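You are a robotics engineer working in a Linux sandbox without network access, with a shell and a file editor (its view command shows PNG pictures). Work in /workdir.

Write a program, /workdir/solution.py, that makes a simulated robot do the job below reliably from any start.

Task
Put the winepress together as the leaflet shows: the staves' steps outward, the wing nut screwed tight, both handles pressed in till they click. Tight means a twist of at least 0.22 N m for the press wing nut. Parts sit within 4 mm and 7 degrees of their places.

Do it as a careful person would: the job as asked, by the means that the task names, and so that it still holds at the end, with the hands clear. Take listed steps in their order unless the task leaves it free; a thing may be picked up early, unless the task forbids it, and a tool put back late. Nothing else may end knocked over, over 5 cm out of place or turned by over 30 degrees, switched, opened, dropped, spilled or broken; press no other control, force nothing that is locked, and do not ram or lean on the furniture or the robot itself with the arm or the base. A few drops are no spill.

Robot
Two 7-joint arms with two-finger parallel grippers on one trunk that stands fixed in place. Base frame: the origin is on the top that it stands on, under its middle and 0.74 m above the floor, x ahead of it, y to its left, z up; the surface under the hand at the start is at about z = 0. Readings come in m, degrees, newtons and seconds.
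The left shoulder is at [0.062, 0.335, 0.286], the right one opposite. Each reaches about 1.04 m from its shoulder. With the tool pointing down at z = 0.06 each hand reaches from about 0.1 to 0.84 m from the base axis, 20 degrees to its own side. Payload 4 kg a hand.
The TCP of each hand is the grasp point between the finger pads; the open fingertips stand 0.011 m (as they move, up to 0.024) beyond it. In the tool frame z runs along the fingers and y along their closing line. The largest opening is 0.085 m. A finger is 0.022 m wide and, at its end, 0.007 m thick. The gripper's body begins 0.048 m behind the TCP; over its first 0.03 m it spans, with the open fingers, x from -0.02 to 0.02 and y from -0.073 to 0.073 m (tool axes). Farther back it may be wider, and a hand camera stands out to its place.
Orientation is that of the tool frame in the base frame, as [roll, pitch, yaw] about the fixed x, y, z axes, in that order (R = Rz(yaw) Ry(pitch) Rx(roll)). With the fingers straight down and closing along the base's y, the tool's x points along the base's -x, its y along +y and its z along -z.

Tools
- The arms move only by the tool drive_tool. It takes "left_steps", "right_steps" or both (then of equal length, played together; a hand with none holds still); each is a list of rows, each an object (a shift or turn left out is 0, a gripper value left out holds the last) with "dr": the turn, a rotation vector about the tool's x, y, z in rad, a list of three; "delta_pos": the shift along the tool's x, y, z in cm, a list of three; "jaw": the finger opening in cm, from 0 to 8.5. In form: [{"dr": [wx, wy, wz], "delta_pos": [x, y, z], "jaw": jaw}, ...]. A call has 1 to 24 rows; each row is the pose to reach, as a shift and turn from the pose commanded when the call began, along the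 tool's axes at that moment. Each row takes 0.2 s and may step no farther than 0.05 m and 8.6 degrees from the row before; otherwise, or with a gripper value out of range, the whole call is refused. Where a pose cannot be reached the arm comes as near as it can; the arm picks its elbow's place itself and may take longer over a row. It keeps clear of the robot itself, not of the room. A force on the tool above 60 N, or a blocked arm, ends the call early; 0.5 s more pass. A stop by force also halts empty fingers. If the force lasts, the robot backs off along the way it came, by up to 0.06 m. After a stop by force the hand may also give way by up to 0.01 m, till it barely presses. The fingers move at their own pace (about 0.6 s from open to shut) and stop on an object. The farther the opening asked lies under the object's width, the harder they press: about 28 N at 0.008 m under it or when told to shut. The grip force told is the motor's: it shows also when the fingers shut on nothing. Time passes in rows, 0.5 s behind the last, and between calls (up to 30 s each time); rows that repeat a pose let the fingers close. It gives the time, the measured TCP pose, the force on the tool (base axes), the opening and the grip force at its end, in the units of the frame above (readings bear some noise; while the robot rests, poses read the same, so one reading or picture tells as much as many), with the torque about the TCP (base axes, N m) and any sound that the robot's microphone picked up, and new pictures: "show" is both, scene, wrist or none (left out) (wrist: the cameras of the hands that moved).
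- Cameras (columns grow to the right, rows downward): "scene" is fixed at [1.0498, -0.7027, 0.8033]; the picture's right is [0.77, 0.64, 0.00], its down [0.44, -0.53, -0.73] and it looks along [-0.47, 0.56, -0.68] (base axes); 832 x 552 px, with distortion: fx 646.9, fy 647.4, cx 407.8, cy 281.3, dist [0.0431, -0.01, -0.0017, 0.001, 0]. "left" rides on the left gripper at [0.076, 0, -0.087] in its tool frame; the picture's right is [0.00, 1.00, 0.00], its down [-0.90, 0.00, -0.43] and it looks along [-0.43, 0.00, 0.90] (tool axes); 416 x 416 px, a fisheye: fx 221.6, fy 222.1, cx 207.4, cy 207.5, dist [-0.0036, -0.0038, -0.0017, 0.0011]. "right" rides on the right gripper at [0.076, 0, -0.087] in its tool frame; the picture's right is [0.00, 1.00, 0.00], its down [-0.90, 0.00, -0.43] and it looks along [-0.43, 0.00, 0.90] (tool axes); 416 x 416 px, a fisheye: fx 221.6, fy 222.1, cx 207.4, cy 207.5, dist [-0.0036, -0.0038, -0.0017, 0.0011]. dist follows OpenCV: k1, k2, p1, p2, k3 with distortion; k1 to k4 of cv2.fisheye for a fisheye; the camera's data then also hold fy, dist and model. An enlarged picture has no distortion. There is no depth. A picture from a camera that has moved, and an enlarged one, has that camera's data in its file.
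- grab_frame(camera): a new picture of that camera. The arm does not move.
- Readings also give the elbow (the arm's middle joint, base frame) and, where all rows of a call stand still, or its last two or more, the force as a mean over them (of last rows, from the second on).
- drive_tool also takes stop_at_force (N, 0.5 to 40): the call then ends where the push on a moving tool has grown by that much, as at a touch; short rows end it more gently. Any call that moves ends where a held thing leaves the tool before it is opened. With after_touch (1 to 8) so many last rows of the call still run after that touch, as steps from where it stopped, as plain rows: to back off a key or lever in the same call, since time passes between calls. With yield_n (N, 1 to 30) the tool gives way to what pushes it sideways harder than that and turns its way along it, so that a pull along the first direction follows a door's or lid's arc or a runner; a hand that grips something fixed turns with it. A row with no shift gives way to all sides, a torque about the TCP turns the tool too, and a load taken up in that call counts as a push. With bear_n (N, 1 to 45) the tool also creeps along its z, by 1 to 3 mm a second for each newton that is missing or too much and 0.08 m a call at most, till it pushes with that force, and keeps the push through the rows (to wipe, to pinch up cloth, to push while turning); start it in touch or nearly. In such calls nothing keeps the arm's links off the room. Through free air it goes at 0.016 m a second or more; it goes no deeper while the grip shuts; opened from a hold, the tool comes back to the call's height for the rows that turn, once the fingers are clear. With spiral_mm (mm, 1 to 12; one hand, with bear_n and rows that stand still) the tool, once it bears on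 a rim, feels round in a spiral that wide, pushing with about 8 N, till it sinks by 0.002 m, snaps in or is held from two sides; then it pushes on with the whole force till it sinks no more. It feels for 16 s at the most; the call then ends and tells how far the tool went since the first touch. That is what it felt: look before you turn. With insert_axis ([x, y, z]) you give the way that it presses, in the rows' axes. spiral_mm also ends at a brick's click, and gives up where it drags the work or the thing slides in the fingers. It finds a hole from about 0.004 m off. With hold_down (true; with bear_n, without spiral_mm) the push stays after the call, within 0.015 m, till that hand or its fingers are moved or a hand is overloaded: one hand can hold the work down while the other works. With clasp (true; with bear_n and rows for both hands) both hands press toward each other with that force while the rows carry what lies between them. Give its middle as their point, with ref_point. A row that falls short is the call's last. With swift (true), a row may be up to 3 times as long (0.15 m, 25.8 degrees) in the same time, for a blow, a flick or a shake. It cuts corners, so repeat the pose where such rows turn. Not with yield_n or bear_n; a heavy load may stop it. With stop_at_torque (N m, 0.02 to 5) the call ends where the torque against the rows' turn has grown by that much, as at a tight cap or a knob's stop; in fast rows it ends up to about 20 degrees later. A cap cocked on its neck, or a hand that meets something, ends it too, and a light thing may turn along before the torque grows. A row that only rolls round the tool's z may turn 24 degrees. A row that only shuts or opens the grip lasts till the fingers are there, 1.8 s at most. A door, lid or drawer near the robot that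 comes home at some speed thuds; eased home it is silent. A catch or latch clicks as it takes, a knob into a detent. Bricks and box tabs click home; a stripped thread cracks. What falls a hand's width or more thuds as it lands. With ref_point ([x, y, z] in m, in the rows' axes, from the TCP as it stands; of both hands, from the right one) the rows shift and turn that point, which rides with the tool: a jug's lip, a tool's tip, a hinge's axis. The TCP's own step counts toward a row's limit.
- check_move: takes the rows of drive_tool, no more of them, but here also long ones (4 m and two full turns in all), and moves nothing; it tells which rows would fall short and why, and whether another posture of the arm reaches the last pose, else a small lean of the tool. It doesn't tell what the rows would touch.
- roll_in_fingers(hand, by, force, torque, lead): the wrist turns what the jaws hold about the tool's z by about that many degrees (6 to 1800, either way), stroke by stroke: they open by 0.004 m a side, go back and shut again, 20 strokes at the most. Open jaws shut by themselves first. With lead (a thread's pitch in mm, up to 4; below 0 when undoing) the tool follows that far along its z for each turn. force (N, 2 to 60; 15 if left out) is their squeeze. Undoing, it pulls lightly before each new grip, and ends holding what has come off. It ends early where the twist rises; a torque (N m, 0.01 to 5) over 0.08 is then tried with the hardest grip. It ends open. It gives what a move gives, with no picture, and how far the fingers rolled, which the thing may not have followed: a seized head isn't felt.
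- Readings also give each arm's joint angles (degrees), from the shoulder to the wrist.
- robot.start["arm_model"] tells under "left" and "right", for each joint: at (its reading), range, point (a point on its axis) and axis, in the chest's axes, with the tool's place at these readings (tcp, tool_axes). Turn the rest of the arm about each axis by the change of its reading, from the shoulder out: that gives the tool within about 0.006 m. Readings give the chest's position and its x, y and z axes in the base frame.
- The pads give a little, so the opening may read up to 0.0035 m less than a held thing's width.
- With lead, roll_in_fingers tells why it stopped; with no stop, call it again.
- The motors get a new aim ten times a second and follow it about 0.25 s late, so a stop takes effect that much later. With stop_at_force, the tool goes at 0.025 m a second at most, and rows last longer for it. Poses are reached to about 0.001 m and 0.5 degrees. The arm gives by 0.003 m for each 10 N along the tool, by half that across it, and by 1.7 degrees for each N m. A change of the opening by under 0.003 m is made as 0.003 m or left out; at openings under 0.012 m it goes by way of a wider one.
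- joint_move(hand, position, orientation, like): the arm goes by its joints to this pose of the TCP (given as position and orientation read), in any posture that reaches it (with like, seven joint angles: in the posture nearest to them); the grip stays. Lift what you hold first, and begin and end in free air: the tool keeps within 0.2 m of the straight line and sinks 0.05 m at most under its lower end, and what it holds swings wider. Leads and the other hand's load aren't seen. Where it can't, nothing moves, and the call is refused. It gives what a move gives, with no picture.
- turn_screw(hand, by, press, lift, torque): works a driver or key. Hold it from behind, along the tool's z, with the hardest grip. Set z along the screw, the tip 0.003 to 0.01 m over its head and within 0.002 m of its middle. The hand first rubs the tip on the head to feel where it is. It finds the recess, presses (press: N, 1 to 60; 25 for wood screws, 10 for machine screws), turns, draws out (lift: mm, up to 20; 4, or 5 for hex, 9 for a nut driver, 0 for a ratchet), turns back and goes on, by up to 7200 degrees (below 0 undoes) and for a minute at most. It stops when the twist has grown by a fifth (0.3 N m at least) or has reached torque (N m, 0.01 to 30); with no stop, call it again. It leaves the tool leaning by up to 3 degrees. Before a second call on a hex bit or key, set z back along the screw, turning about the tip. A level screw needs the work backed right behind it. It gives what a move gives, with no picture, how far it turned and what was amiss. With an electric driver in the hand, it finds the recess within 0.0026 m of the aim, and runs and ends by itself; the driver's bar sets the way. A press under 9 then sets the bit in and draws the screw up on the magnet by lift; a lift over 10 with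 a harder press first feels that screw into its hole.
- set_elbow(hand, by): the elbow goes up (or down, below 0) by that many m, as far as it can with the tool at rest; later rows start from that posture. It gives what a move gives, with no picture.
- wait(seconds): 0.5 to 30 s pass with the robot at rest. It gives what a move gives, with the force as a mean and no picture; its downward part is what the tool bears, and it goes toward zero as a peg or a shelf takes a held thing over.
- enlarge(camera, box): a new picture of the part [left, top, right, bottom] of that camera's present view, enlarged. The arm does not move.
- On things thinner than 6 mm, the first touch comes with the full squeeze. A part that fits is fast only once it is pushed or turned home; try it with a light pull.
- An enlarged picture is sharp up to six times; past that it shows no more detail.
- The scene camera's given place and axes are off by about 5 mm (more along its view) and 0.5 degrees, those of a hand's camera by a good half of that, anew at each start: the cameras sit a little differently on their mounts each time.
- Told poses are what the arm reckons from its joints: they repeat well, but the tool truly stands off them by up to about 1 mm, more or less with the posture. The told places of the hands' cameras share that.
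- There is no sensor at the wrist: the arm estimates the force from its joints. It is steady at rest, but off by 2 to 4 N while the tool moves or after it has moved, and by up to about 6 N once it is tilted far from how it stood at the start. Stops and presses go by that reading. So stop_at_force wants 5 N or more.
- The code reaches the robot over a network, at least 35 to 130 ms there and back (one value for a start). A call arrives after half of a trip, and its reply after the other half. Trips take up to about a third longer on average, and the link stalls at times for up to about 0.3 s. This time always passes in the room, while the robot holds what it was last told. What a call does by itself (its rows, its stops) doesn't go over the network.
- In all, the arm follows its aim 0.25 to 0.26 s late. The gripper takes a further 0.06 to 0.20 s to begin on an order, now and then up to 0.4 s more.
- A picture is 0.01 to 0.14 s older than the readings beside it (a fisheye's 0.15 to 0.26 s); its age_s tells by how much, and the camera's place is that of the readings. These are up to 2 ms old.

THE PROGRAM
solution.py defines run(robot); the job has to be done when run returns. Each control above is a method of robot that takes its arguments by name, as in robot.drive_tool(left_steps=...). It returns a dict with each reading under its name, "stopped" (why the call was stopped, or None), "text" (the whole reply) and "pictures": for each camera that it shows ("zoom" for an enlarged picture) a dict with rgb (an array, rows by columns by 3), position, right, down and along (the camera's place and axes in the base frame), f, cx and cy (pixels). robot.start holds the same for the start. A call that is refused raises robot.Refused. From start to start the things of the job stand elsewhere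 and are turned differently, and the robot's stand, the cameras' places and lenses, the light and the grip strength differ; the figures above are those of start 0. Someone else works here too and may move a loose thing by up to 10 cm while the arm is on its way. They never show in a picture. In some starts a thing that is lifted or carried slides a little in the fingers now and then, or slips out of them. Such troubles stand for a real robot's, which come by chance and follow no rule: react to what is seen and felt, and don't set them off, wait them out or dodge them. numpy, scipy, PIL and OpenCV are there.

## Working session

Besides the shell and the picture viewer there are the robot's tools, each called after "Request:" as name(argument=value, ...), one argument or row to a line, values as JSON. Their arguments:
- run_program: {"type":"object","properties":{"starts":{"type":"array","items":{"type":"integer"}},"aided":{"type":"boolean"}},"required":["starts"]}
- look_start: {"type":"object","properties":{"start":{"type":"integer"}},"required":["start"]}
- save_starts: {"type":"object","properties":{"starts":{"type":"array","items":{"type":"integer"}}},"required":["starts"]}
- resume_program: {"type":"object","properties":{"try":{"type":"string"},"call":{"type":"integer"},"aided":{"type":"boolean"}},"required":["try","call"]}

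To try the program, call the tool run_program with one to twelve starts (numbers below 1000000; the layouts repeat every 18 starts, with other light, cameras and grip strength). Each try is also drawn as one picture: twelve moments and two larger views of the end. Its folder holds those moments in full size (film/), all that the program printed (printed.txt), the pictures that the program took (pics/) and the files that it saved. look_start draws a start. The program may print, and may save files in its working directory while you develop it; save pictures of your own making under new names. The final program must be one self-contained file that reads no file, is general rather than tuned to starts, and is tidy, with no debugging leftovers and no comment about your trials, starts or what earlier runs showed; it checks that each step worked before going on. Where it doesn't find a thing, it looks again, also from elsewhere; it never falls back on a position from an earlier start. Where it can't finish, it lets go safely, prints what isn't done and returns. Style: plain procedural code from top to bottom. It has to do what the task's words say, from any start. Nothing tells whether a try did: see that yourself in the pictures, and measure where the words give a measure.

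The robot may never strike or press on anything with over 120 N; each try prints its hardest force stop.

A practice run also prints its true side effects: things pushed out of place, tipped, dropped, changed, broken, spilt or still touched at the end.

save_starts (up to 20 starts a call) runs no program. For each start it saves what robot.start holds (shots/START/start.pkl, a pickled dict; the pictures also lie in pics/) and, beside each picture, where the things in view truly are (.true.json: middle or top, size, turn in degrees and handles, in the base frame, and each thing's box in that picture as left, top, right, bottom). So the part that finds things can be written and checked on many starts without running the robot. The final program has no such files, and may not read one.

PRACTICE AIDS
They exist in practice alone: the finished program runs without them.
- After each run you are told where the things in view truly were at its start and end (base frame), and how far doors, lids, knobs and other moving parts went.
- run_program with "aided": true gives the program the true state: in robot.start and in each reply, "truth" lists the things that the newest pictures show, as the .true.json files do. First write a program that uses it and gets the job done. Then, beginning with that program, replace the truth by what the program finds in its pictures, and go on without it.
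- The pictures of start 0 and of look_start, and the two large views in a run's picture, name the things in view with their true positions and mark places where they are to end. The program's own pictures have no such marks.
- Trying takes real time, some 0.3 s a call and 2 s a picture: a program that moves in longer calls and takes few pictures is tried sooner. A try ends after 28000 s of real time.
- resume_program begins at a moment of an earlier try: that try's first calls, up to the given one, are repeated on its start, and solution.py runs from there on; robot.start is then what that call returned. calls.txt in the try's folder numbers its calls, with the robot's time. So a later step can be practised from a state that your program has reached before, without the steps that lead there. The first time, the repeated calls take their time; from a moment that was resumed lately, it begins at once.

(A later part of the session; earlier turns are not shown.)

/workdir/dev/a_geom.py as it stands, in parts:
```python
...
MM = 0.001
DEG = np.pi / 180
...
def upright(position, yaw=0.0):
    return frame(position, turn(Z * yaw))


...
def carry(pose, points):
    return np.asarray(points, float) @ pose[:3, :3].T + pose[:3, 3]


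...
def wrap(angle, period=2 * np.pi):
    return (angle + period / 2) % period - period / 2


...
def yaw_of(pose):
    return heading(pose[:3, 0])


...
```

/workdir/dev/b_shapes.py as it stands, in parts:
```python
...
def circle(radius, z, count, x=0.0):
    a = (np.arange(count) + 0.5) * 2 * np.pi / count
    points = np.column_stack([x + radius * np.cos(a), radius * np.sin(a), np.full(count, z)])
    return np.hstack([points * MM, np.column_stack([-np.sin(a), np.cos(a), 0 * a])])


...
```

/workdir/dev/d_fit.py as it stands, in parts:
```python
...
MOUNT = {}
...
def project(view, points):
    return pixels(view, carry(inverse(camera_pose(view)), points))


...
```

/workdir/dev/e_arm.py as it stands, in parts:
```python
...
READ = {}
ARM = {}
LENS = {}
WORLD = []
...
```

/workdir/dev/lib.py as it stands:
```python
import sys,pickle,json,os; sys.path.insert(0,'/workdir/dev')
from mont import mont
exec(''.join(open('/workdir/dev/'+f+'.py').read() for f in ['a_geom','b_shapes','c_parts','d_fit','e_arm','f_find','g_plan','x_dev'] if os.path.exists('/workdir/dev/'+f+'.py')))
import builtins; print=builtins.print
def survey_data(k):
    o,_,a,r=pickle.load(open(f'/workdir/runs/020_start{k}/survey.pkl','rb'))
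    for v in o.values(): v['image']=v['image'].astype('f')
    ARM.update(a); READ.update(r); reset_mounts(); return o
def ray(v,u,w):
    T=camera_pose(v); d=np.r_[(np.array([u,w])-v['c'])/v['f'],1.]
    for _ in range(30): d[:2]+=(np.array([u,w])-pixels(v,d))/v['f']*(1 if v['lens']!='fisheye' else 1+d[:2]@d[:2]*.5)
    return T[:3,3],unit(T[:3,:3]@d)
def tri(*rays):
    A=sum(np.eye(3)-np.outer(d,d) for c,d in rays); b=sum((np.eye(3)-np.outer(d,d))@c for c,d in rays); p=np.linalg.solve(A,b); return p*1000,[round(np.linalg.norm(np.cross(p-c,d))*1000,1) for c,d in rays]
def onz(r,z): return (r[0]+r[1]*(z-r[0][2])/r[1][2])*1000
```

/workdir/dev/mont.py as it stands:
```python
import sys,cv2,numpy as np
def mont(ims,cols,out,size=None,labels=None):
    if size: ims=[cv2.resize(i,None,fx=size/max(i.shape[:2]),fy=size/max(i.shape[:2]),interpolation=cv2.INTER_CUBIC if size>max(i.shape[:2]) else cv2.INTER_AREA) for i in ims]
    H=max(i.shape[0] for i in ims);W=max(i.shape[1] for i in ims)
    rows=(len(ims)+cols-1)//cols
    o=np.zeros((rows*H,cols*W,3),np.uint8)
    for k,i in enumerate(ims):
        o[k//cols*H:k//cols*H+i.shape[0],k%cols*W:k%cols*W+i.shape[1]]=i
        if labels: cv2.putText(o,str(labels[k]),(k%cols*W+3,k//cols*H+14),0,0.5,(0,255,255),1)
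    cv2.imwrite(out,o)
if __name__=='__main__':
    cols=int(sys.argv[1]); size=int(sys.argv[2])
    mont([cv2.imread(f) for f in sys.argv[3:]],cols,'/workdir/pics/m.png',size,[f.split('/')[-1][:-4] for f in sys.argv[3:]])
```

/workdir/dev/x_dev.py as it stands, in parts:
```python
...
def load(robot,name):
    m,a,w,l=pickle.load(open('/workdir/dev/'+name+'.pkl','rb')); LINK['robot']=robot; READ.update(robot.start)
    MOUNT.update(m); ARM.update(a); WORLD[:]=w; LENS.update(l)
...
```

Request:
run_program(
  starts=[0,1,2,3,4,5,6,7,8,9,10,11],
  aided=true,
)

```text
start 0: the program ran to its end; ended at 56 s after 67 calls; force stops 0; side effects: none; picture: runs/021_start0/film.png
truly, at the start (base frame, m): winepress stand middle [0.525, -0.076, 0.088], turned -119.0 degrees; oak stave middle [0.685, -0.467, 0.058], turned 0.0 degrees; oak stave middle [0.685, -0.411, 0.058], turned 0.0 degrees; oak stave middle [0.685, -0.355, 0.058], turned 0.0 degrees; oak stave middle [0.685, -0.299, 0.058], turned 0.0 degrees; oak stave middle [0.685, -0.243, 0.058], turned 0.0 degrees; oak stave middle [0.615, -0.467, 0.058], turned 0.0 degrees; oak stave middle [0.615, -0.411, 0.058], turned 0.0 degrees; oak stave middle [0.615, -0.355, 0.058], turned 0.0 degrees; oak stave middle [0.615, -0.299, 0.058], turned 0.0 degrees; oak stave middle [0.615, -0.243, 0.058], turned 0.0 degrees; press plate middle [0.459, -0.47, 0.031], turned -175.0 degrees; press block middle [0.487, -0.382, 0.021], turned 106.0 degrees; press block middle [0.515, -0.257, 0.021], turned 90.0 degrees; thrust collar middle [0.417, -0.289, 0.013], turned 126.0 degrees; wide hoop middle [0.651, 0.173, 0.015], turned 87.0 degrees
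truly, at the end (base frame, m): winepress stand middle [0.525, -0.076, 0.088], turned -119.0 degrees; oak stave middle [0.685, -0.467, 0.058], turned 0.0 degrees; oak stave middle [0.685, -0.411, 0.058], turned 0.0 degrees; oak stave middle [0.685, -0.355, 0.058], turned 0.0 degrees; oak stave middle [0.685, -0.299, 0.058], turned 0.0 degrees; oak stave middle [0.685, -0.243, 0.058], turned 0.0 degrees; oak stave middle [0.615, -0.467, 0.058], turned 0.0 degrees; oak stave middle [0.615, -0.411, 0.058], turned 0.0 degrees; oak stave middle [0.615, -0.355, 0.058], turned 0.0 degrees; oak stave middle [0.615, -0.299, 0.058], turned 0.0 degrees; oak stave middle [0.615, -0.243, 0.058], turned 0.0 degrees; press plate middle [0.459, -0.47, 0.031], turned -175.0 degrees; press block middle [0.487, -0.382, 0.021], turned 106.0 degrees; press block middle [0.515, -0.257, 0.021], turned 90.0 degrees; thrust collar middle [0.417, -0.289, 0.013], turned 126.0 degrees; wide hoop middle [0.651, 0.173, 0.015], turned 87.0 degrees

start 1: the program ran to its end; ended at 59 s after 67 calls; force stops 0; side effects: none; picture: runs/021_start1/film.png
truly, at the start (base frame, m): winepress stand middle [0.5, -0.012, 0.088], turned -89.0 degrees; oak stave middle [0.685, -0.417, 0.058], turned 0.0 degrees; oak stave middle [0.685, -0.361, 0.058], turned 0.0 degrees; oak stave middle [0.685, -0.305, 0.058], turned 0.0 degrees; oak stave middle [0.685, -0.249, 0.058], turned 0.0 degrees; oak stave middle [0.685, -0.193, 0.058], turned 0.0 degrees; oak stave middle [0.615, -0.417, 0.058], turned 0.0 degrees; oak stave middle [0.615, -0.361, 0.058], turned 0.0 degrees; oak stave middle [0.615, -0.305, 0.058], turned 0.0 degrees; oak stave middle [0.615, -0.249, 0.058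], turned 0.0 degrees; oak stave middle [0.615, -0.193, 0.058], turned 0.0 degrees; press plate middle [0.475, -0.387, 0.031], turned 90.0 degrees; press block middle [0.525, -0.258, 0.021], turned -92.0 degrees; press block middle [0.476, -0.151, 0.018], turned 116.0 degrees; thrust collar middle [0.456, -0.278, 0.013], turned 126.0 degrees; wide hoop middle [0.659, 0.244, 0.015], turned 5.0 degrees
truly, at the end (base frame, m): winepress stand middle [0.5, -0.012, 0.088], turned -89.0 degrees; oak stave middle [0.685, -0.417, 0.058], turned 0.0 degrees; oak stave middle [0.685, -0.361, 0.058], turned 0.0 degrees; oak stave middle [0.685, -0.305, 0.058], turned 0.0 degrees; oak stave middle [0.685, -0.249, 0.058], turned 0.0 degrees; oak stave middle [0.685, -0.193, 0.058], turned 0.0 degrees; oak stave middle [0.615, -0.417, 0.058], turned 0.0 degrees; oak stave middle [0.615, -0.361, 0.058], turned 0.0 degrees; oak stave middle [0.615, -0.305, 0.058], turned 0.0 degrees; oak stave middle [0.615, -0.249, 0.058], turned 0.0 degrees; oak stave middle [0.615, -0.193, 0.058], turned 0.0 degrees; press plate middle [0.475, -0.387, 0.031], turned 90.0 degrees; press block middle [0.525, -0.258, 0.021], turned -92.0 degrees; press block middle [0.476, -0.151, 0.018], turned 116.0 degrees; thrust collar middle [0.456, -0.278, 0.013], turned 126.0 degrees; wide hoop middle [0.659, 0.244, 0.015], turned 5.0 degrees

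start 2: the program ran to its end; ended at 60 s after 67 calls; force stops 0; side effects: none; picture: runs/021_start2/film.png
truly, at the start (base frame, m): winepress stand middle [0.521, 0.005, 0.088], turned -84.0 degrees; oak stave middle [0.585, -0.417, 0.058], turned 0.0 degrees; oak stave middle [0.585, -0.361, 0.058], turned 0.0 degrees; oak stave middle [0.585, -0.305, 0.058], turned 0.0 degrees; oak stave middle [0.585, -0.249, 0.058], turned 0.0 degrees; oak stave middle [0.585, -0.193, 0.058], turned 0.0 degrees; oak stave middle [0.515, -0.417, 0.058], turned 0.0 degrees; oak stave middle [0.515, -0.361, 0.058], turned 0.0 degrees; oak stave middle [0.515, -0.305, 0.058], turned 0.0 degrees; oak stave middle [0.515, -0.249, 0.058], turned 0.0 degrees; oak stave middle [0.515, -0.193, 0.058], turned 0.0 degrees; press plate middle [0.375, -0.387, 0.031], turned 90.0 degrees; press block middle [0.415, -0.285, 0.021], turned 90.0 degrees; press block middle [0.408, -0.147, 0.017], turned -92.0 degrees; thrust collar middle [0.268, -0.276, 0.005], turned -81.0 degrees; wide hoop middle [0.549, 0.231, 0.015], turned 89.0 degrees
truly, at the end (base frame, m): winepress stand middle [0.521, 0.005, 0.088], turned -84.0 degrees; oak stave middle [0.585, -0.417, 0.058], turned 0.0 degrees; oak stave middle [0.585, -0.361, 0.058], turned 0.0 degrees; oak stave middle [0.585, -0.305, 0.058], turned 0.0 degrees; oak stave middle [0.585, -0.249, 0.058], turned 0.0 degrees; oak stave middle [0.585, -0.193, 0.058], turned 0.0 degrees; oak stave middle [0.515, -0.417, 0.058], turned 0.0 degrees; oak stave middle [0.515, -0.361, 0.058], turned 0.0 degrees; oak stave middle [0.515, -0.305, 0.058], turned 0.0 degrees; oak stave middle [0.515, -0.249, 0.058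], turned 0.0 degrees; oak stave middle [0.515, -0.193, 0.058], turned 0.0 degrees; press plate middle [0.375, -0.387, 0.031], turned 90.0 degrees; press block middle [0.415, -0.285, 0.021], turned 90.0 degrees; press block middle [0.408, -0.147, 0.017], turned -92.0 degrees; thrust collar middle [0.268, -0.276, 0.005], turned -81.0 degrees; wide hoop middle [0.549, 0.231, 0.015], turned 89.0 degrees

start 3: the program ran to its end; ended at 59 s after 67 calls; force stops 0; side effects: none; picture: runs/021_start3/film.png
truly, at the start (base frame, m): winepress stand middle [0.442, 0.008, 0.088], turned 87.0 degrees; oak stave middle [0.635, -0.417, 0.058], turned 0.0 degrees; oak stave middle [0.635, -0.361, 0.058], turned 0.0 degrees; oak stave middle [0.635, -0.305, 0.058], turned 0.0 degrees; oak stave middle [0.635, -0.249, 0.058], turned 0.0 degrees; oak stave middle [0.635, -0.193, 0.058], turned 0.0 degrees; oak stave middle [0.565, -0.417, 0.058], turned 0.0 degrees; oak stave middle [0.565, -0.361, 0.058], turned 0.0 degrees; oak stave middle [0.565, -0.305, 0.058], turned 0.0 degrees; oak stave middle [0.565, -0.249, 0.058], turned 0.0 degrees; oak stave middle [0.565, -0.193, 0.058], turned 0.0 degrees; press plate middle [0.433, -0.407, 0.031], turned 33.0 degrees; press block middle [0.508, -0.295, 0.021], turned -16.0 degrees; press block middle [0.465, -0.207, 0.021], turned 90.0 degrees; thrust collar middle [0.313, -0.268, 0.005], turned 170.0 degrees; wide hoop middle [0.597, 0.227, 0.015], turned 91.0 degrees
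truly, at the end (base frame, m): winepress stand middle [0.442, 0.008, 0.088], turned 87.0 degrees; oak stave middle [0.635, -0.417, 0.058], turned 0.0 degrees; oak stave middle [0.635, -0.361, 0.058], turned 0.0 degrees; oak stave middle [0.635, -0.305, 0.058], turned 0.0 degrees; oak stave middle [0.635, -0.249, 0.058], turned 0.0 degrees; oak stave middle [0.635, -0.193, 0.058], turned 0.0 degrees; oak stave middle [0.565, -0.417, 0.058], turned 0.0 degrees; oak stave middle [0.565, -0.361, 0.058], turned 0.0 degrees; oak stave middle [0.565, -0.305, 0.058], turned 0.0 degrees; oak stave middle [0.565, -0.249, 0.058], turned 0.0 degrees; oak stave middle [0.565, -0.193, 0.058], turned 0.0 degrees; press plate middle [0.433, -0.407, 0.031], turned 33.0 degrees; press block middle [0.508, -0.295, 0.021], turned -16.0 degrees; press block middle [0.465, -0.207, 0.021], turned 90.0 degrees; thrust collar middle [0.313, -0.268, 0.005], turned 170.0 degrees; wide hoop middle [0.597, 0.227, 0.015], turned 91.0 degrees

start 4: the program ran to its end; ended at 57 s after 67 calls; force stops 0; side effects: none; picture: runs/021_start4/film.png
truly, at the start (base frame, m): winepress stand middle [0.562, 0.081, 0.088], turned -155.0 degrees; oak stave middle [0.685, -0.317, 0.058], turned 0.0 degrees; oak stave middle [0.685, -0.261, 0.058], turned 0.0 degrees; oak stave middle [0.685, -0.205, 0.058], turned 0.0 degrees; oak stave middle [0.685, -0.149, 0.058], turned 0.0 degrees; oak stave middle [0.685, -0.093, 0.058], turned 0.0 degrees; oak stave middle [0.615, -0.317, 0.058], turned 0.0 degrees; oak stave middle [0.615, -0.261, 0.058], turned 0.0 degrees; oak stave middle [0.615, -0.205, 0.058], turned 0.0 degrees; oak stave middle [0.615, -0.149, 0.058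], turned 0.0 degrees; oak stave middle [0.615, -0.093, 0.058], turned 0.0 degrees; press plate middle [0.457, -0.315, 0.031], turned 103.0 degrees; press block middle [0.537, -0.181, 0.021], turned 104.0 degrees; press block middle [0.515, -0.107, 0.021], turned 90.0 degrees; thrust collar middle [0.439, -0.215, 0.013], turned -151.0 degrees; wide hoop middle [0.66, 0.368, 0.015], turned -99.0 degrees
truly, at the end (base frame, m): winepress stand middle [0.562, 0.081, 0.088], turned -155.0 degrees; oak stave middle [0.685, -0.317, 0.058], turned 0.0 degrees; oak stave middle [0.685, -0.261, 0.058], turned 0.0 degrees; oak stave middle [0.685, -0.205, 0.058], turned 0.0 degrees; oak stave middle [0.685, -0.149, 0.058], turned 0.0 degrees; oak stave middle [0.685, -0.093, 0.058], turned 0.0 degrees; oak stave middle [0.615, -0.317, 0.058], turned 0.0 degrees; oak stave middle [0.615, -0.261, 0.058], turned 0.0 degrees; oak stave middle [0.615, -0.205, 0.058], turned 0.0 degrees; oak stave middle [0.615, -0.149, 0.058], turned 0.0 degrees; oak stave middle [0.615, -0.093, 0.058], turned 0.0 degrees; press plate middle [0.457, -0.315, 0.031], turned 103.0 degrees; press block middle [0.537, -0.181, 0.021], turned 104.0 degrees; press block middle [0.515, -0.107, 0.021], turned 90.0 degrees; thrust collar middle [0.439, -0.215, 0.013], turned -151.0 degrees; wide hoop middle [0.66, 0.368, 0.015], turned -99.0 degrees

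start 5: the program ran to its end; ended at 63 s after 67 calls; force stops 0; side effects: none; picture: runs/021_start5/film.png
truly, at the start (base frame, m): winepress stand middle [0.596, -0.021, 0.088], turned 118.0 degrees; oak stave middle [0.631, -0.42, 0.058], turned 0.0 degrees; oak stave middle [0.631, -0.364, 0.058], turned 0.0 degrees; oak stave middle [0.631, -0.308, 0.058], turned 0.0 degrees; oak stave middle [0.631, -0.252, 0.058], turned 0.0 degrees; oak stave middle [0.631, -0.196, 0.058], turned 0.0 degrees; oak stave middle [0.561, -0.42, 0.058], turned 0.0 degrees; oak stave middle [0.561, -0.364, 0.058], turned 0.0 degrees; oak stave middle [0.561, -0.308, 0.058], turned 0.0 degrees; oak stave middle [0.561, -0.252, 0.058], turned 0.0 degrees; oak stave middle [0.561, -0.196, 0.058], turned 0.0 degrees; press plate middle [0.412, -0.409, 0.031], turned 157.0 degrees; press block middle [0.438, -0.284, 0.021], turned -167.0 degrees; press block middle [0.403, -0.181, 0.021], turned 27.0 degrees; thrust collar middle [0.372, -0.292, 0.013], turned -129.0 degrees; wide hoop middle [0.599, 0.228, 0.015], turned 92.0 degrees
truly, at the end (base frame, m): winepress stand middle [0.596, -0.021, 0.088], turned 118.0 degrees; oak stave middle [0.631, -0.42, 0.058], turned 0.0 degrees; oak stave middle [0.631, -0.364, 0.058], turned 0.0 degrees; oak stave middle [0.631, -0.308, 0.058], turned 0.0 degrees; oak stave middle [0.631, -0.252, 0.058], turned 0.0 degrees; oak stave middle [0.631, -0.196, 0.058], turned 0.0 degrees; oak stave middle [0.561, -0.42, 0.058], turned 0.0 degrees; oak stave middle [0.561, -0.364, 0.058], turned 0.0 degrees; oak stave middle [0.561, -0.308, 0.058], turned 0.0 degrees; oak stave middle [0.561, -0.252, 0.058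], turned 0.0 degrees; oak stave middle [0.561, -0.196, 0.058], turned 0.0 degrees; press plate middle [0.412, -0.409, 0.031], turned 157.0 degrees; press block middle [0.438, -0.284, 0.021], turned -167.0 degrees; press block middle [0.403, -0.181, 0.021], turned 27.0 degrees; thrust collar middle [0.372, -0.292, 0.013], turned -129.0 degrees; wide hoop middle [0.599, 0.228, 0.015], turned 92.0 degrees

start 6: the program ran to its end; ended at 56 s after 67 calls; force stops 0; side effects: none; picture: runs/021_start6/film.png
truly, at the start (base frame, m): winepress stand middle [0.55, -0.019, 0.088], turned -152.0 degrees; oak stave middle [0.685, -0.415, 0.058], turned 1.0 degrees; oak stave middle [0.684, -0.359, 0.058], turned 1.0 degrees; oak stave middle [0.683, -0.303, 0.058], turned 1.0 degrees; oak stave middle [0.682, -0.247, 0.058], turned 1.0 degrees; oak stave middle [0.681, -0.191, 0.058], turned 1.0 degrees; oak stave middle [0.615, -0.417, 0.058], turned 1.0 degrees; oak stave middle [0.614, -0.361, 0.058], turned 1.0 degrees; oak stave middle [0.613, -0.305, 0.058], turned 1.0 degrees; oak stave middle [0.612, -0.249, 0.058], turned 1.0 degrees; oak stave middle [0.611, -0.193, 0.058], turned 1.0 degrees; press plate middle [0.475, -0.389, 0.031], turned 91.0 degrees; press block middle [0.566, -0.277, 0.021], turned 97.0 degrees; press block middle [0.512, -0.208, 0.021], turned 91.0 degrees; thrust collar middle [0.424, -0.29, 0.013], turned -150.0 degrees; wide hoop middle [0.645, 0.22, 0.015], turned 90.0 degrees
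truly, at the end (base frame, m): winepress stand middle [0.55, -0.019, 0.088], turned -152.0 degrees; oak stave middle [0.685, -0.415, 0.058], turned 1.0 degrees; oak stave middle [0.684, -0.359, 0.058], turned 1.0 degrees; oak stave middle [0.683, -0.303, 0.058], turned 1.0 degrees; oak stave middle [0.682, -0.247, 0.058], turned 1.0 degrees; oak stave middle [0.681, -0.191, 0.058], turned 1.0 degrees; oak stave middle [0.615, -0.417, 0.058], turned 1.0 degrees; oak stave middle [0.614, -0.361, 0.058], turned 1.0 degrees; oak stave middle [0.613, -0.305, 0.058], turned 1.0 degrees; oak stave middle [0.612, -0.249, 0.058], turned 1.0 degrees; oak stave middle [0.611, -0.193, 0.058], turned 1.0 degrees; press plate middle [0.475, -0.389, 0.031], turned 91.0 degrees; press block middle [0.566, -0.277, 0.021], turned 97.0 degrees; press block middle [0.512, -0.208, 0.021], turned 91.0 degrees; thrust collar middle [0.424, -0.29, 0.013], turned -150.0 degrees; wide hoop middle [0.645, 0.22, 0.015], turned 90.0 degrees

start 7: the program ran to its end; ended at 59 s after 67 calls; force stops 0; side effects: none; picture: runs/021_start7/film.png
truly, at the start (base frame, m): winepress stand middle [0.434, -0.01, 0.088], turned 81.0 degrees; oak stave middle [0.585, -0.417, 0.058], turned 0.0 degrees; oak stave middle [0.585, -0.361, 0.058], turned 0.0 degrees; oak stave middle [0.585, -0.305, 0.058], turned 0.0 degrees; oak stave middle [0.585, -0.249, 0.058], turned 0.0 degrees; oak stave middle [0.585, -0.193, 0.058], turned 0.0 degrees; oak stave middle [0.515, -0.417, 0.058], turned 0.0 degrees; oak stave middle [0.515, -0.361, 0.058], turned 0.0 degrees; oak stave middle [0.515, -0.305, 0.058], turned 0.0 degrees; oak stave middle [0.515, -0.249, 0.058],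 turned 0.0 degrees; oak stave middle [0.515, -0.193, 0.058], turned 0.0 degrees; press plate middle [0.36, -0.381, 0.031], turned -29.0 degrees; press block middle [0.415, -0.285, 0.021], turned 90.0 degrees; press block middle [0.406, -0.18, 0.021], turned -21.0 degrees; thrust collar middle [0.313, -0.223, 0.013], turned -116.0 degrees; wide hoop middle [0.545, 0.22, 0.015], turned 90.0 degrees
truly, at the end (base frame, m): winepress stand middle [0.434, -0.01, 0.088], turned 81.0 degrees; oak stave middle [0.585, -0.417, 0.058], turned 0.0 degrees; oak stave middle [0.585, -0.361, 0.058], turned 0.0 degrees; oak stave middle [0.585, -0.305, 0.058], turned 0.0 degrees; oak stave middle [0.585, -0.249, 0.058], turned 0.0 degrees; oak stave middle [0.585, -0.193, 0.058], turned 0.0 degrees; oak stave middle [0.515, -0.417, 0.058], turned 0.0 degrees; oak stave middle [0.515, -0.361, 0.058], turned 0.0 degrees; oak stave middle [0.515, -0.305, 0.058], turned 0.0 degrees; oak stave middle [0.515, -0.249, 0.058], turned 0.0 degrees; oak stave middle [0.515, -0.193, 0.058], turned 0.0 degrees; press plate middle [0.36, -0.381, 0.031], turned -29.0 degrees; press block middle [0.415, -0.285, 0.021], turned 90.0 degrees; press block middle [0.406, -0.18, 0.021], turned -21.0 degrees; thrust collar middle [0.313, -0.223, 0.013], turned -116.0 degrees; wide hoop middle [0.545, 0.22, 0.015], turned 90.0 degrees

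start 8: the program ran to its end; ended at 58 s after 67 calls; force stops 0; side effects: none; picture: runs/021_start8/film.png
truly, at the start (base frame, m): winepress stand middle [0.567, -0.008, 0.088], turned 11.0 degrees; oak stave middle [0.635, -0.417, 0.058], turned 0.0 degrees; oak stave middle [0.635, -0.361, 0.058], turned 0.0 degrees; oak stave middle [0.635, -0.305, 0.058], turned 0.0 degrees; oak stave middle [0.635, -0.249, 0.058], turned 0.0 degrees; oak stave middle [0.635, -0.193, 0.058], turned 0.0 degrees; oak stave middle [0.565, -0.417, 0.058], turned 0.0 degrees; oak stave middle [0.565, -0.361, 0.058], turned 0.0 degrees; oak stave middle [0.565, -0.305, 0.058], turned 0.0 degrees; oak stave middle [0.565, -0.249, 0.058], turned 0.0 degrees; oak stave middle [0.565, -0.193, 0.058], turned 0.0 degrees; press plate middle [0.425, -0.387, 0.031], turned 90.0 degrees; press block middle [0.5, -0.283, 0.021], turned -18.0 degrees; press block middle [0.465, -0.207, 0.021], turned 90.0 degrees; thrust collar middle [0.4, -0.215, 0.013], turned -152.0 degrees; wide hoop middle [0.625, 0.219, 0.015], turned 16.0 degrees
truly, at the end (base frame, m): winepress stand middle [0.567, -0.008, 0.088], turned 11.0 degrees; oak stave middle [0.635, -0.417, 0.058], turned 0.0 degrees; oak stave middle [0.635, -0.361, 0.058], turned 0.0 degrees; oak stave middle [0.635, -0.305, 0.058], turned 0.0 degrees; oak stave middle [0.635, -0.249, 0.058], turned 0.0 degrees; oak stave middle [0.635, -0.193, 0.058], turned 0.0 degrees; oak stave middle [0.565, -0.417, 0.058], turned 0.0 degrees; oak stave middle [0.565, -0.361, 0.058], turned 0.0 degrees; oak stave middle [0.565, -0.305, 0.058], turned 0.0 degrees; oak stave middle [0.565, -0.249, 0.058], turned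 0.0 degrees; oak stave middle [0.565, -0.193, 0.058], turned 0.0 degrees; press plate middle [0.425, -0.387, 0.031], turned 90.0 degrees; press block middle [0.5, -0.283, 0.021], turned -18.0 degrees; press block middle [0.465, -0.207, 0.021], turned 90.0 degrees; thrust collar middle [0.4, -0.215, 0.013], turned -152.0 degrees; wide hoop middle [0.625, 0.219, 0.015], turned 16.0 degrees

start 9: the program ran to its end; ended at 56 s after 67 calls; force stops 0; side effects: none; picture: runs/021_start9/film.png
truly, at the start (base frame, m): winepress stand middle [0.528, -0.058, 0.088], turned -178.0 degrees; oak stave middle [0.685, -0.467, 0.058], turned 0.0 degrees; oak stave middle [0.685, -0.411, 0.058], turned 0.0 degrees; oak stave middle [0.685, -0.355, 0.058], turned 0.0 degrees; oak stave middle [0.685, -0.299, 0.058], turned 0.0 degrees; oak stave middle [0.685, -0.243, 0.058], turned 0.0 degrees; oak stave middle [0.615, -0.467, 0.058], turned 0.0 degrees; oak stave middle [0.615, -0.411, 0.058], turned 0.0 degrees; oak stave middle [0.615, -0.355, 0.058], turned 0.0 degrees; oak stave middle [0.615, -0.299, 0.058], turned 0.0 degrees; oak stave middle [0.615, -0.243, 0.058], turned 0.0 degrees; press plate middle [0.475, -0.437, 0.031], turned 90.0 degrees; press block middle [0.527, -0.298, 0.021], turned 155.0 degrees; press block middle [0.52, -0.207, 0.018], turned 90.0 degrees; thrust collar middle [0.406, -0.263, 0.013], turned -18.0 degrees; wide hoop middle [0.629, 0.185, 0.015], turned -91.0 degrees
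truly, at the end (base frame, m): winepress stand middle [0.528, -0.058, 0.088], turned -178.0 degrees; oak stave middle [0.685, -0.467, 0.058], turned 0.0 degrees; oak stave middle [0.685, -0.411, 0.058], turned 0.0 degrees; oak stave middle [0.685, -0.355, 0.058], turned 0.0 degrees; oak stave middle [0.685, -0.299, 0.058], turned 0.0 degrees; oak stave middle [0.685, -0.243, 0.058], turned 0.0 degrees; oak stave middle [0.615, -0.467, 0.058], turned 0.0 degrees; oak stave middle [0.615, -0.411, 0.058], turned 0.0 degrees; oak stave middle [0.615, -0.355, 0.058], turned 0.0 degrees; oak stave middle [0.615, -0.299, 0.058], turned 0.0 degrees; oak stave middle [0.615, -0.243, 0.058], turned 0.0 degrees; press plate middle [0.475, -0.437, 0.031], turned 90.0 degrees; press block middle [0.527, -0.298, 0.021], turned 155.0 degrees; press block middle [0.52, -0.207, 0.018], turned 90.0 degrees; thrust collar middle [0.406, -0.263, 0.013], turned -18.0 degrees; wide hoop middle [0.629, 0.185, 0.015], turned -91.0 degrees

start 10: the program ran to its end; ended at 55 s after 67 calls; force stops 0; side effects: none; picture: runs/021_start10/film.png
truly, at the start (base frame, m): winepress stand middle [0.58, -0.033, 0.088], turned -179.0 degrees; oak stave middle [0.635, -0.417, 0.058], turned 0.0 degrees; oak stave middle [0.635, -0.361, 0.058], turned 0.0 degrees; oak stave middle [0.635, -0.305, 0.058], turned 0.0 degrees; oak stave middle [0.635, -0.249, 0.058], turned 0.0 degrees; oak stave middle [0.635, -0.193, 0.058], turned 0.0 degrees; oak stave middle [0.565, -0.417, 0.058], turned 0.0 degrees; oak stave middle [0.565, -0.361, 0.058], turned 0.0 degrees; oak stave middle [0.565, -0.305, 0.058], turned 0.0 degrees; oak stave middle [0.565, -0.249,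 0.058], turned 0.0 degrees; oak stave middle [0.565, -0.193, 0.058], turned 0.0 degrees; press plate middle [0.407, -0.378, 0.031], turned 23.0 degrees; press block middle [0.465, -0.285, 0.021], turned 90.0 degrees; press block middle [0.422, -0.157, 0.019], turned 158.0 degrees; thrust collar middle [0.374, -0.277, 0.013], turned -88.0 degrees; wide hoop middle [0.6, 0.232, 0.015], turned -94.0 degrees
truly, at the end (base frame, m): winepress stand middle [0.58, -0.033, 0.088], turned -179.0 degrees; oak stave middle [0.635, -0.417, 0.058], turned 0.0 degrees; oak stave middle [0.635, -0.361, 0.058], turned 0.0 degrees; oak stave middle [0.635, -0.305, 0.058], turned 0.0 degrees; oak stave middle [0.635, -0.249, 0.058], turned 0.0 degrees; oak stave middle [0.635, -0.193, 0.058], turned 0.0 degrees; oak stave middle [0.565, -0.417, 0.058], turned 0.0 degrees; oak stave middle [0.565, -0.361, 0.058], turned 0.0 degrees; oak stave middle [0.565, -0.305, 0.058], turned 0.0 degrees; oak stave middle [0.565, -0.249, 0.058], turned 0.0 degrees; oak stave middle [0.565, -0.193, 0.058], turned 0.0 degrees; press plate middle [0.407, -0.378, 0.031], turned 23.0 degrees; press block middle [0.465, -0.285, 0.021], turned 90.0 degrees; press block middle [0.422, -0.157, 0.019], turned 158.0 degrees; thrust collar middle [0.374, -0.277, 0.013], turned -88.0 degrees; wide hoop middle [0.6, 0.232, 0.015], turned -94.0 degrees

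start 11: the program ran to its end; ended at 58 s after 67 calls; force stops 0; side effects: none; picture: runs/021_start11/film.png
truly, at the start (base frame, m): winepress stand middle [0.513, -0.011, 0.088], turned 9.0 degrees; oak stave middle [0.635, -0.417, 0.058], turned 0.0 degrees; oak stave middle [0.635, -0.361, 0.058], turned 0.0 degrees; oak stave middle [0.635, -0.305, 0.058], turned 0.0 degrees; oak stave middle [0.635, -0.249, 0.058], turned 0.0 degrees; oak stave middle [0.635, -0.193, 0.058], turned 0.0 degrees; oak stave middle [0.565, -0.417, 0.058], turned 0.0 degrees; oak stave middle [0.565, -0.361, 0.058], turned 0.0 degrees; oak stave middle [0.565, -0.305, 0.058], turned 0.0 degrees; oak stave middle [0.565, -0.249, 0.058], turned 0.0 degrees; oak stave middle [0.565, -0.193, 0.058], turned 0.0 degrees; press plate middle [0.425, -0.387, 0.031], turned 90.0 degrees; press block middle [0.517, -0.312, 0.021], turned 15.0 degrees; press block middle [0.465, -0.207, 0.021], turned 90.0 degrees; thrust collar middle [0.387, -0.294, 0.013], turned 125.0 degrees; wide hoop middle [0.615, 0.254, 0.015], turned 176.0 degrees
truly, at the end (base frame, m): winepress stand middle [0.513, -0.011, 0.088], turned 9.0 degrees; oak stave middle [0.635, -0.417, 0.058], turned 0.0 degrees; oak stave middle [0.635, -0.361, 0.058], turned 0.0 degrees; oak stave middle [0.635, -0.305, 0.058], turned 0.0 degrees; oak stave middle [0.635, -0.249, 0.058], turned 0.0 degrees; oak stave middle [0.635, -0.193, 0.058], turned 0.0 degrees; oak stave middle [0.565, -0.417, 0.058], turned 0.0 degrees; oak stave middle [0.565, -0.361, 0.058], turned 0.0 degrees; oak stave middle [0.565, -0.305, 0.058], turned 0.0 degrees; oak stave middle [0.565, -0.249, 0.058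], turned 0.0 degrees; oak stave middle [0.565, -0.193, 0.058], turned 0.0 degrees; press plate middle [0.425, -0.387, 0.031], turned 90.0 degrees; press block middle [0.517, -0.312, 0.021], turned 15.0 degrees; press block middle [0.465, -0.207, 0.021], turned 90.0 degrees; thrust collar middle [0.387, -0.294, 0.013], turned 125.0 degrees; wide hoop middle [0.615, 0.254, 0.015], turned 176.0 degrees
```

```bash
cd /workdir; for k in 0 1 2 3 4 5 6 7 8 9 10 11; do echo "== $k"; sed -n '4,6p' runs/021_start$k/log.txt | sed 's/array//g; s/  */ /g'; done
```

```text
== 0
[532.15 -80.01 -0. ] [-0. 0. 24.47] 0.9842856809118434 [0.99, 0.97, 0.99, 0.99, 1.0, 0.99, 0.99, 1.0, 0.99, 0.96, 0.96]
[('left', ([ 0.22, -1.47, -3.4 ]), ([-0. , -0.08, 0.02])), ('right', ([ 1.29, -0.91, -0.92]), ([-0.03, 0.05, 0.13])), ('scene', ([ -0.13, 3.7 , -10.08]), ([ 0.06, -0.26, 0.24]))]
real 230.608078956604 53.2
== 1
[507.72 -11.16 -0. ] [-0. -0. 55.22] 0.9810503581469809 [0.99, 0.97, 0.99, 0.97, 1.0, 0.96, 0.99, 0.95, 0.99, 0.98, 0.99]
[('left', ([1.39, 2.19, 4.07]), ([0.07, 0.25, 0.13])), ('right', ([-0.59, -1.35, -0.35]), ([-0.2 , -0.21, 0. ])), ('scene', ([ 0.75, 3.27, -2.63]), ([ 0.32, -0.17, 0.07]))]
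real 190.33713388442993 54.4
== 2
[530.06 6.25 -0. ] [-0. 0. 24.07] 0.9732289464169918 [0.91, 0.99, 0.99, 0.98, 1.0, 0.95, 0.98, 0.99, 0.98, 0.97, 0.98]
[('left', ([-1.7 , -0.69, -4.15]), ([0.25, 0.16, 0.02])), ('right', ([-1.46, -3.65, -0.05]), ([ 0.14, -0.06, 0.01])), ('scene', ([-2.78, -0.54, 6.58]), ([ 0.1 , 0.16, -0.45]))]
real 194.7683687210083 54.1
== 3
[433.5 7.32 -0. ] [-0. 0. 15.33] 0.9813763823873902 [0.98, 0.98, 0.96, 1.0, 1.0, 0.99, 0.99, 0.99, 0.99, 0.96, 0.98]
[('left', ([-2.84, -0.41, -2.22]), ([0.22, 0.06, 0.43])), ('right', ([ 1.26, 0.12, -2.85]), ([0.1 , 0.03, 0.2 ])), ('scene', ([-5.4 , 1.03, 4.32]), ([ 0.25, -0.17, -0.42]))]
real 185.613116979599 55.0
== 4
[566.62 71.95 -0. ] [-0. 0. 24.62] 0.8959305067766322 [0.98, 0.7, 0.35, 0.99, 0.99, 0.95, 0.99, 0.99, 1.0, 0.98, 0.97]
[('left', ([-0.98, -1.47, -8.01]), ([-0.01, -0.13, 0.06])), ('right', ([-3.27, 3.14, -4.55]), ([ 0.3 , -0.1 , -0.01])), ('scene', ([ 0.13, 1.9 , -16.5 ]), ([ 0.1 , 0.38, -0.25]))]
real 234.13358330726624 53.5
== 5
[588.99 -24.57 -0. ] [-0. -0. 45.96] 0.9630792500898666 [0.82, 0.95, 0.98, 1.0, 1.0, 0.99, 0.97, 0.95, 0.98, 0.99, 0.97]
[('left', ([ 0.58, -0.92, 3.78]), ([-0.11, -0.12, -0.26])), ('right', ([-2.49, 2.21, 2.34]), ([ 0.06, -0.05, -0.15])), ('scene', ([ 4.1 , 1.83, -1.65]), ([-0.4 , 0.08, 0.47]))]
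real 196.38818192481995 55.3
== 6
[553.77 -24.76 -0. ] [ 0. 0. 27.71] 0.921535469160626 [0.96, 0.97, 0.36, 0.99, 0.99, 0.97, 0.98, 0.99, 0.99, 0.97, 0.98]
[('left', ([-2.58, 0.96, -1.39]), ([-0.19, 0.63, -0.17])), ('right', ([-0.58, 0.67, 1.56]), ([-0.04, 0.37, 0.03])), ('scene', ([0.99, 0.99, 1.91]), ([-0.07, -0.09, 0.13]))]
real 209.31687927246094 53.5
== 7
[425.61 -7.59 -0. ] [-0. -0. 16.58] 0.7369017407057326 [0.75, 0.74, 0.79, 0.76, 0.69, 0.76, 0.77, 0.7, 0.68, 0.73, 0.72]
[('left', ([-0.09, -0.71, -4.71]), ([0.03, 0.38, 0.06])), ('right', ([-2.95, 3.53, -2.45]), ([0.07, 0.08, 0.11])), ('scene', ([-1.49, -2.17, 2.44]), ([ 0.45, -0.17, -0.36]))]
real 237.3086941242218 54.4
== 8
[565.65 0.91 -0. ] [ 0. -0. 46.71] 0.9734109525936476 [0.92, 0.99, 0.99, 0.99, 0.99, 0.94, 0.99, 0.97, 0.99, 0.97, 0.97]
[('left', ([-2.96, 2.85, -1.63]), ([-0.01, 0.02, 0.26])), ('right', ([-3.17, -1.18, -4.03]), ([-0.34, -0.03, 0.28])), ('scene', ([-0.33, -1.72, 5.15]), ([-0.09, 0.06, -0.01]))]
real 233.0870499610901 53.5
== 9
[527.79 -65.74 -0. ] [-0. 0. 2.1] 0.9725485225669759 [0.89, 0.98, 0.99, 0.99, 1.0, 0.99, 0.98, 0.98, 0.98, 0.97, 0.96]
[('left', ([-1.29, -1.5 , -4.06]), ([0.23, 0.07, 0.05])), ('right', ([ 4.47, -0.82, -5.08]), ([ 0.13, -0.02, 0.41])), ('scene', ([1.68, 3.66, 0.5 ]), ([-0.15, -0.04, 0.26]))]
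real 208.30315256118774 52.6
== 10
[580.95 -41.42 -0. ] [ 0. -0. 0.5] 0.9669229358454217 [0.8, 0.97, 0.99, 0.99, 1.0, 0.98, 0.99, 0.96, 0.99, 0.99, 0.98]
[('left', ([ 2.51, -1.22, -2.7 ]), ([-0.16, -0.23, -0.28])), ('right', ([ 5.12, 2.38, -4.45]), ([-0.01, -0.17, -0.25])), ('scene', ([ 1.83, -2.59, 6.63]), ([-0.24, -0.13, 0.17]))]
real 207.90809893608093 51.9
== 11
[512.05 -1.65 -0. ] [-0. 0. 8.81] 0.9793698506513031 [0.94, 0.97, 0.99, 1.0, 0.99, 0.98, 0.98, 0.98, 0.99, 0.98, 0.98]
[('left', ([-0.06, 1.65, -9.04]), ([-0.1 , 0.28, -0.19])), ('right', ([0.78, 3.73, 0.65]), ([ 0.1 , -0.07, -0.29])), ('scene', ([-3.68, -0.46, 1.78]), ([-0.33, 0. , -0.04]))]
real 213.82668614387512 54.4
```

Request:
run_program(
  starts=[13,14,16,17],
  aided=true,
)

```text
start 13: the program ran to its end; ended at 59 s after 67 calls; force stops 0; side effects: none; picture: runs/022_start13/film.png
truly, at the start (base frame, m): winepress stand middle [0.609, -0.052, 0.088], turned 82.0 degrees; oak stave middle [0.685, -0.467, 0.058], turned 0.0 degrees; oak stave middle [0.685, -0.411, 0.058], turned 0.0 degrees; oak stave middle [0.685, -0.355, 0.058], turned 0.0 degrees; oak stave middle [0.685, -0.299, 0.058], turned 0.0 degrees; oak stave middle [0.685, -0.243, 0.058], turned 0.0 degrees; oak stave middle [0.615, -0.467, 0.058], turned 0.0 degrees; oak stave middle [0.615, -0.411, 0.058], turned 0.0 degrees; oak stave middle [0.615, -0.355, 0.058], turned 0.0 degrees; oak stave middle [0.615, -0.299, 0.058], turned 0.0 degrees; oak stave middle [0.615, -0.243, 0.058], turned 0.0 degrees; press plate middle [0.482, -0.464, 0.031], turned -92.0 degrees; press block middle [0.497, -0.351, 0.021], turned -171.0 degrees; press block middle [0.515, -0.257, 0.021], turned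 90.0 degrees; thrust collar middle [0.418, -0.344, 0.013], turned 68.0 degrees; wide hoop middle [0.67, 0.232, 0.015], turned 132.0 degrees
truly, at the end (base frame, m): winepress stand middle [0.609, -0.052, 0.088], turned 82.0 degrees; oak stave middle [0.685, -0.467, 0.058], turned 0.0 degrees; oak stave middle [0.685, -0.411, 0.058], turned 0.0 degrees; oak stave middle [0.685, -0.355, 0.058], turned 0.0 degrees; oak stave middle [0.685, -0.299, 0.058], turned 0.0 degrees; oak stave middle [0.685, -0.243, 0.058], turned 0.0 degrees; oak stave middle [0.615, -0.467, 0.058], turned 0.0 degrees; oak stave middle [0.615, -0.411, 0.058], turned 0.0 degrees; oak stave middle [0.615, -0.355, 0.058], turned 0.0 degrees; oak stave middle [0.615, -0.299, 0.058], turned 0.0 degrees; oak stave middle [0.615, -0.243, 0.058], turned 0.0 degrees; press plate middle [0.482, -0.464, 0.031], turned -92.0 degrees; press block middle [0.497, -0.351, 0.021], turned -171.0 degrees; press block middle [0.515, -0.257, 0.021], turned 90.0 degrees; thrust collar middle [0.418, -0.344, 0.013], turned 68.0 degrees; wide hoop middle [0.67, 0.232, 0.015], turned 132.0 degrees

start 14: the program ran to its end; ended at 61 s after 67 calls; force stops 0; side effects: none; picture: runs/022_start14/film.png
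truly, at the start (base frame, m): winepress stand middle [0.495, 0.044, 0.088], turned 84.0 degrees; oak stave middle [0.685, -0.367, 0.058], turned 0.0 degrees; oak stave middle [0.685, -0.311, 0.058], turned 0.0 degrees; oak stave middle [0.685, -0.255, 0.058], turned 0.0 degrees; oak stave middle [0.685, -0.199, 0.058], turned 0.0 degrees; oak stave middle [0.685, -0.143, 0.058], turned 0.0 degrees; oak stave middle [0.615, -0.367, 0.058], turned 0.0 degrees; oak stave middle [0.615, -0.311, 0.058], turned 0.0 degrees; oak stave middle [0.615, -0.255, 0.058], turned 0.0 degrees; oak stave middle [0.615, -0.199, 0.058], turned 0.0 degrees; oak stave middle [0.615, -0.143, 0.058], turned 0.0 degrees; press plate middle [0.465, -0.335, 0.031], turned 144.0 degrees; press block middle [0.525, -0.212, 0.021], turned 123.0 degrees; press block middle [0.513, -0.12, 0.021], turned -98.0 degrees; thrust collar middle [0.367, -0.241, 0.005], turned -177.0 degrees; wide hoop middle [0.651, 0.244, 0.015], turned 3.0 degrees
truly, at the end (base frame, m): winepress stand middle [0.495, 0.044, 0.088], turned 84.0 degrees; oak stave middle [0.685, -0.367, 0.058], turned 0.0 degrees; oak stave middle [0.685, -0.311, 0.058], turned 0.0 degrees; oak stave middle [0.685, -0.255, 0.058], turned 0.0 degrees; oak stave middle [0.685, -0.199, 0.058], turned 0.0 degrees; oak stave middle [0.685, -0.143, 0.058], turned 0.0 degrees; oak stave middle [0.615, -0.367, 0.058], turned 0.0 degrees; oak stave middle [0.615, -0.311, 0.058], turned 0.0 degrees; oak stave middle [0.615, -0.255, 0.058], turned 0.0 degrees; oak stave middle [0.615, -0.199, 0.058], turned 0.0 degrees; oak stave middle [0.615, -0.143, 0.058], turned 0.0 degrees; press plate middle [0.465, -0.335, 0.031], turned 144.0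 degrees; press block middle [0.525, -0.212, 0.021], turned 123.0 degrees; press block middle [0.513, -0.12, 0.021], turned -98.0 degrees; thrust collar middle [0.367, -0.241, 0.005], turned -177.0 degrees; wide hoop middle [0.651, 0.244, 0.015], turned 3.0 degrees

start 16: the program ran to its end; ended at 60 s after 67 calls; force stops 0; side effects: none; picture: runs/022_start16/film.png
truly, at the start (base frame, m): winepress stand middle [0.516, 0.078, 0.088], turned -118.0 degrees; oak stave middle [0.635, -0.317, 0.058], turned 0.0 degrees; oak stave middle [0.635, -0.261, 0.058], turned 0.0 degrees; oak stave middle [0.635, -0.205, 0.058], turned 0.0 degrees; oak stave middle [0.635, -0.149, 0.058], turned 0.0 degrees; oak stave middle [0.635, -0.093, 0.058], turned 0.0 degrees; oak stave middle [0.565, -0.317, 0.058], turned 0.0 degrees; oak stave middle [0.565, -0.261, 0.058], turned 0.0 degrees; oak stave middle [0.565, -0.205, 0.058], turned 0.0 degrees; oak stave middle [0.565, -0.149, 0.058], turned 0.0 degrees; oak stave middle [0.565, -0.093, 0.058], turned 0.0 degrees; press plate middle [0.408, -0.282, 0.031], turned -41.0 degrees; press block middle [0.465, -0.185, 0.021], turned 90.0 degrees; press block middle [0.451, -0.09, 0.021], turned -178.0 degrees; thrust collar middle [0.366, -0.103, 0.013], turned 54.0 degrees; wide hoop middle [0.595, 0.32, 0.015], turned 90.0 degrees
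truly, at the end (base frame, m): winepress stand middle [0.516, 0.078, 0.088], turned -118.0 degrees; oak stave middle [0.635, -0.317, 0.058], turned 0.0 degrees; oak stave middle [0.635, -0.261, 0.058], turned 0.0 degrees; oak stave middle [0.635, -0.205, 0.058], turned 0.0 degrees; oak stave middle [0.635, -0.149, 0.058], turned 0.0 degrees; oak stave middle [0.635, -0.093, 0.058], turned 0.0 degrees; oak stave middle [0.565, -0.317, 0.058], turned 0.0 degrees; oak stave middle [0.565, -0.261, 0.058], turned 0.0 degrees; oak stave middle [0.565, -0.205, 0.058], turned 0.0 degrees; oak stave middle [0.565, -0.149, 0.058], turned 0.0 degrees; oak stave middle [0.565, -0.093, 0.058], turned 0.0 degrees; press plate middle [0.408, -0.282, 0.031], turned -41.0 degrees; press block middle [0.465, -0.185, 0.021], turned 90.0 degrees; press block middle [0.451, -0.09, 0.021], turned -178.0 degrees; thrust collar middle [0.366, -0.103, 0.013], turned 54.0 degrees; wide hoop middle [0.595, 0.32, 0.015], turned 90.0 degrees

start 17: the program ran to its end; ended at 63 s after 67 calls; force stops 0; side effects: none; picture: runs/022_start17/film.png
truly, at the start (base frame, m): winepress stand middle [0.559, 0.026, 0.088], turned -157.0 degrees; oak stave middle [0.635, -0.367, 0.058], turned 0.0 degrees; oak stave middle [0.635, -0.311, 0.058], turned 0.0 degrees; oak stave middle [0.635, -0.255, 0.058], turned 0.0 degrees; oak stave middle [0.635, -0.199, 0.058], turned 0.0 degrees; oak stave middle [0.635, -0.143, 0.058], turned 0.0 degrees; oak stave middle [0.565, -0.367, 0.058], turned 0.0 degrees; oak stave middle [0.565, -0.311, 0.058], turned 0.0 degrees; oak stave middle [0.565, -0.255, 0.058], turned 0.0 degrees; oak stave middle [0.565, -0.199, 0.058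], turned 0.0 degrees; oak stave middle [0.565, -0.143, 0.058], turned 0.0 degrees; press plate middle [0.437, -0.358, 0.031], turned -140.0 degrees; press block middle [0.439, -0.244, 0.021], turned 82.0 degrees; press block middle [0.465, -0.157, 0.021], turned 90.0 degrees; thrust collar middle [0.31, -0.224, 0.005], turned 104.0 degrees; wide hoop middle [0.595, 0.27, 0.015], turned 90.0 degrees
truly, at the end (base frame, m): winepress stand middle [0.559, 0.026, 0.088], turned -157.0 degrees; oak stave middle [0.635, -0.367, 0.058], turned 0.0 degrees; oak stave middle [0.635, -0.311, 0.058], turned 0.0 degrees; oak stave middle [0.635, -0.255, 0.058], turned 0.0 degrees; oak stave middle [0.635, -0.199, 0.058], turned 0.0 degrees; oak stave middle [0.635, -0.143, 0.058], turned 0.0 degrees; oak stave middle [0.565, -0.367, 0.058], turned 0.0 degrees; oak stave middle [0.565, -0.311, 0.058], turned 0.0 degrees; oak stave middle [0.565, -0.255, 0.058], turned 0.0 degrees; oak stave middle [0.565, -0.199, 0.058], turned 0.0 degrees; oak stave middle [0.565, -0.143, 0.058], turned 0.0 degrees; press plate middle [0.437, -0.358, 0.031], turned -140.0 degrees; press block middle [0.439, -0.244, 0.021], turned 82.0 degrees; press block middle [0.465, -0.157, 0.021], turned 90.0 degrees; thrust collar middle [0.31, -0.224, 0.005], turned 104.0 degrees; wide hoop middle [0.595, 0.27, 0.015], turned 90.0 degrees
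```

```bash
cd /workdir; cat >> dev/lib.py <<'E'
KS=(0,1,2,3,4,5,6,7,8,9,10,11,13,14,16,17)
def tiles_data(k):
    import glob
    cal,whole,tiles,m,sp,a,l,r=pickle.load(open(glob.glob(f'/workdir/runs/02[12]_start{k}/survey.pkl')[0],'rb'))
    for v in cal+list(whole.values())+sum(tiles.values(),[]): v['image']=v['image'].astype('f')
    ARM.update(a); READ.update(r); LENS.update(l); MOUNT.update(m); WORLD.clear(); return cal,whole,tiles,sp
def truth(k): return json.load(open(f'/workdir/shots/{k}/pics/000_scene.true.json'))['things']
def u8(v): return np.ascontiguousarray(np.clip(v['image'],0,255).astype('u1')[...,::-1])
def yaws(lo,hi,step): return [upright((0,0,0),a*DEG) for a in np.arange(lo,hi,step)]
E
cat > /tmp/t4.py <<'E'
exec(open('/workdir/dev/lib.py').read())
ims=[]
for k,ids in ((0,(2,0,5)),(5,(2,1,10)),(8,(2,0,6)),(13,(2,1,9))):
    cal,whole,tiles,sp=tiles_data(k); ty=truth(k)[0]['yaw']*DEG
    sp=sp@upright((0,0,0),round(wrap(ty-yaw_of(sp))/36/DEG)*36*DEG)
    for i in ids:
        v=cal[i]; im=cv2.resize(u8(v),None,fx=1.5,fy=1.5,interpolation=cv2.INTER_CUBIC); im=np.clip(255*(im/255.)**.6,0,255).astype('u1')
        pts=[(0,-107,z) for z in (30,35,40)]+[(s*70,t*0,0) for s in(1,-1) for t in (0,)]+[(0,70,0),(0,-70,0)]+[(s*50,t*50,0) for s in (1,-1) for t in (1,-1)]
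        for p in pts:
            uv=project(v,carry(sp,np.array(p)*MM)); cv2.circle(im,tuple(np.round((uv+.5)*1.5-.5).astype(int)),2,(0,0,255),-1)
        ims.append(im)
mont(ims,3,'/workdir/pics/m.png',624)
E
python3 /tmp/t4.py
```

```text
(no output)
```

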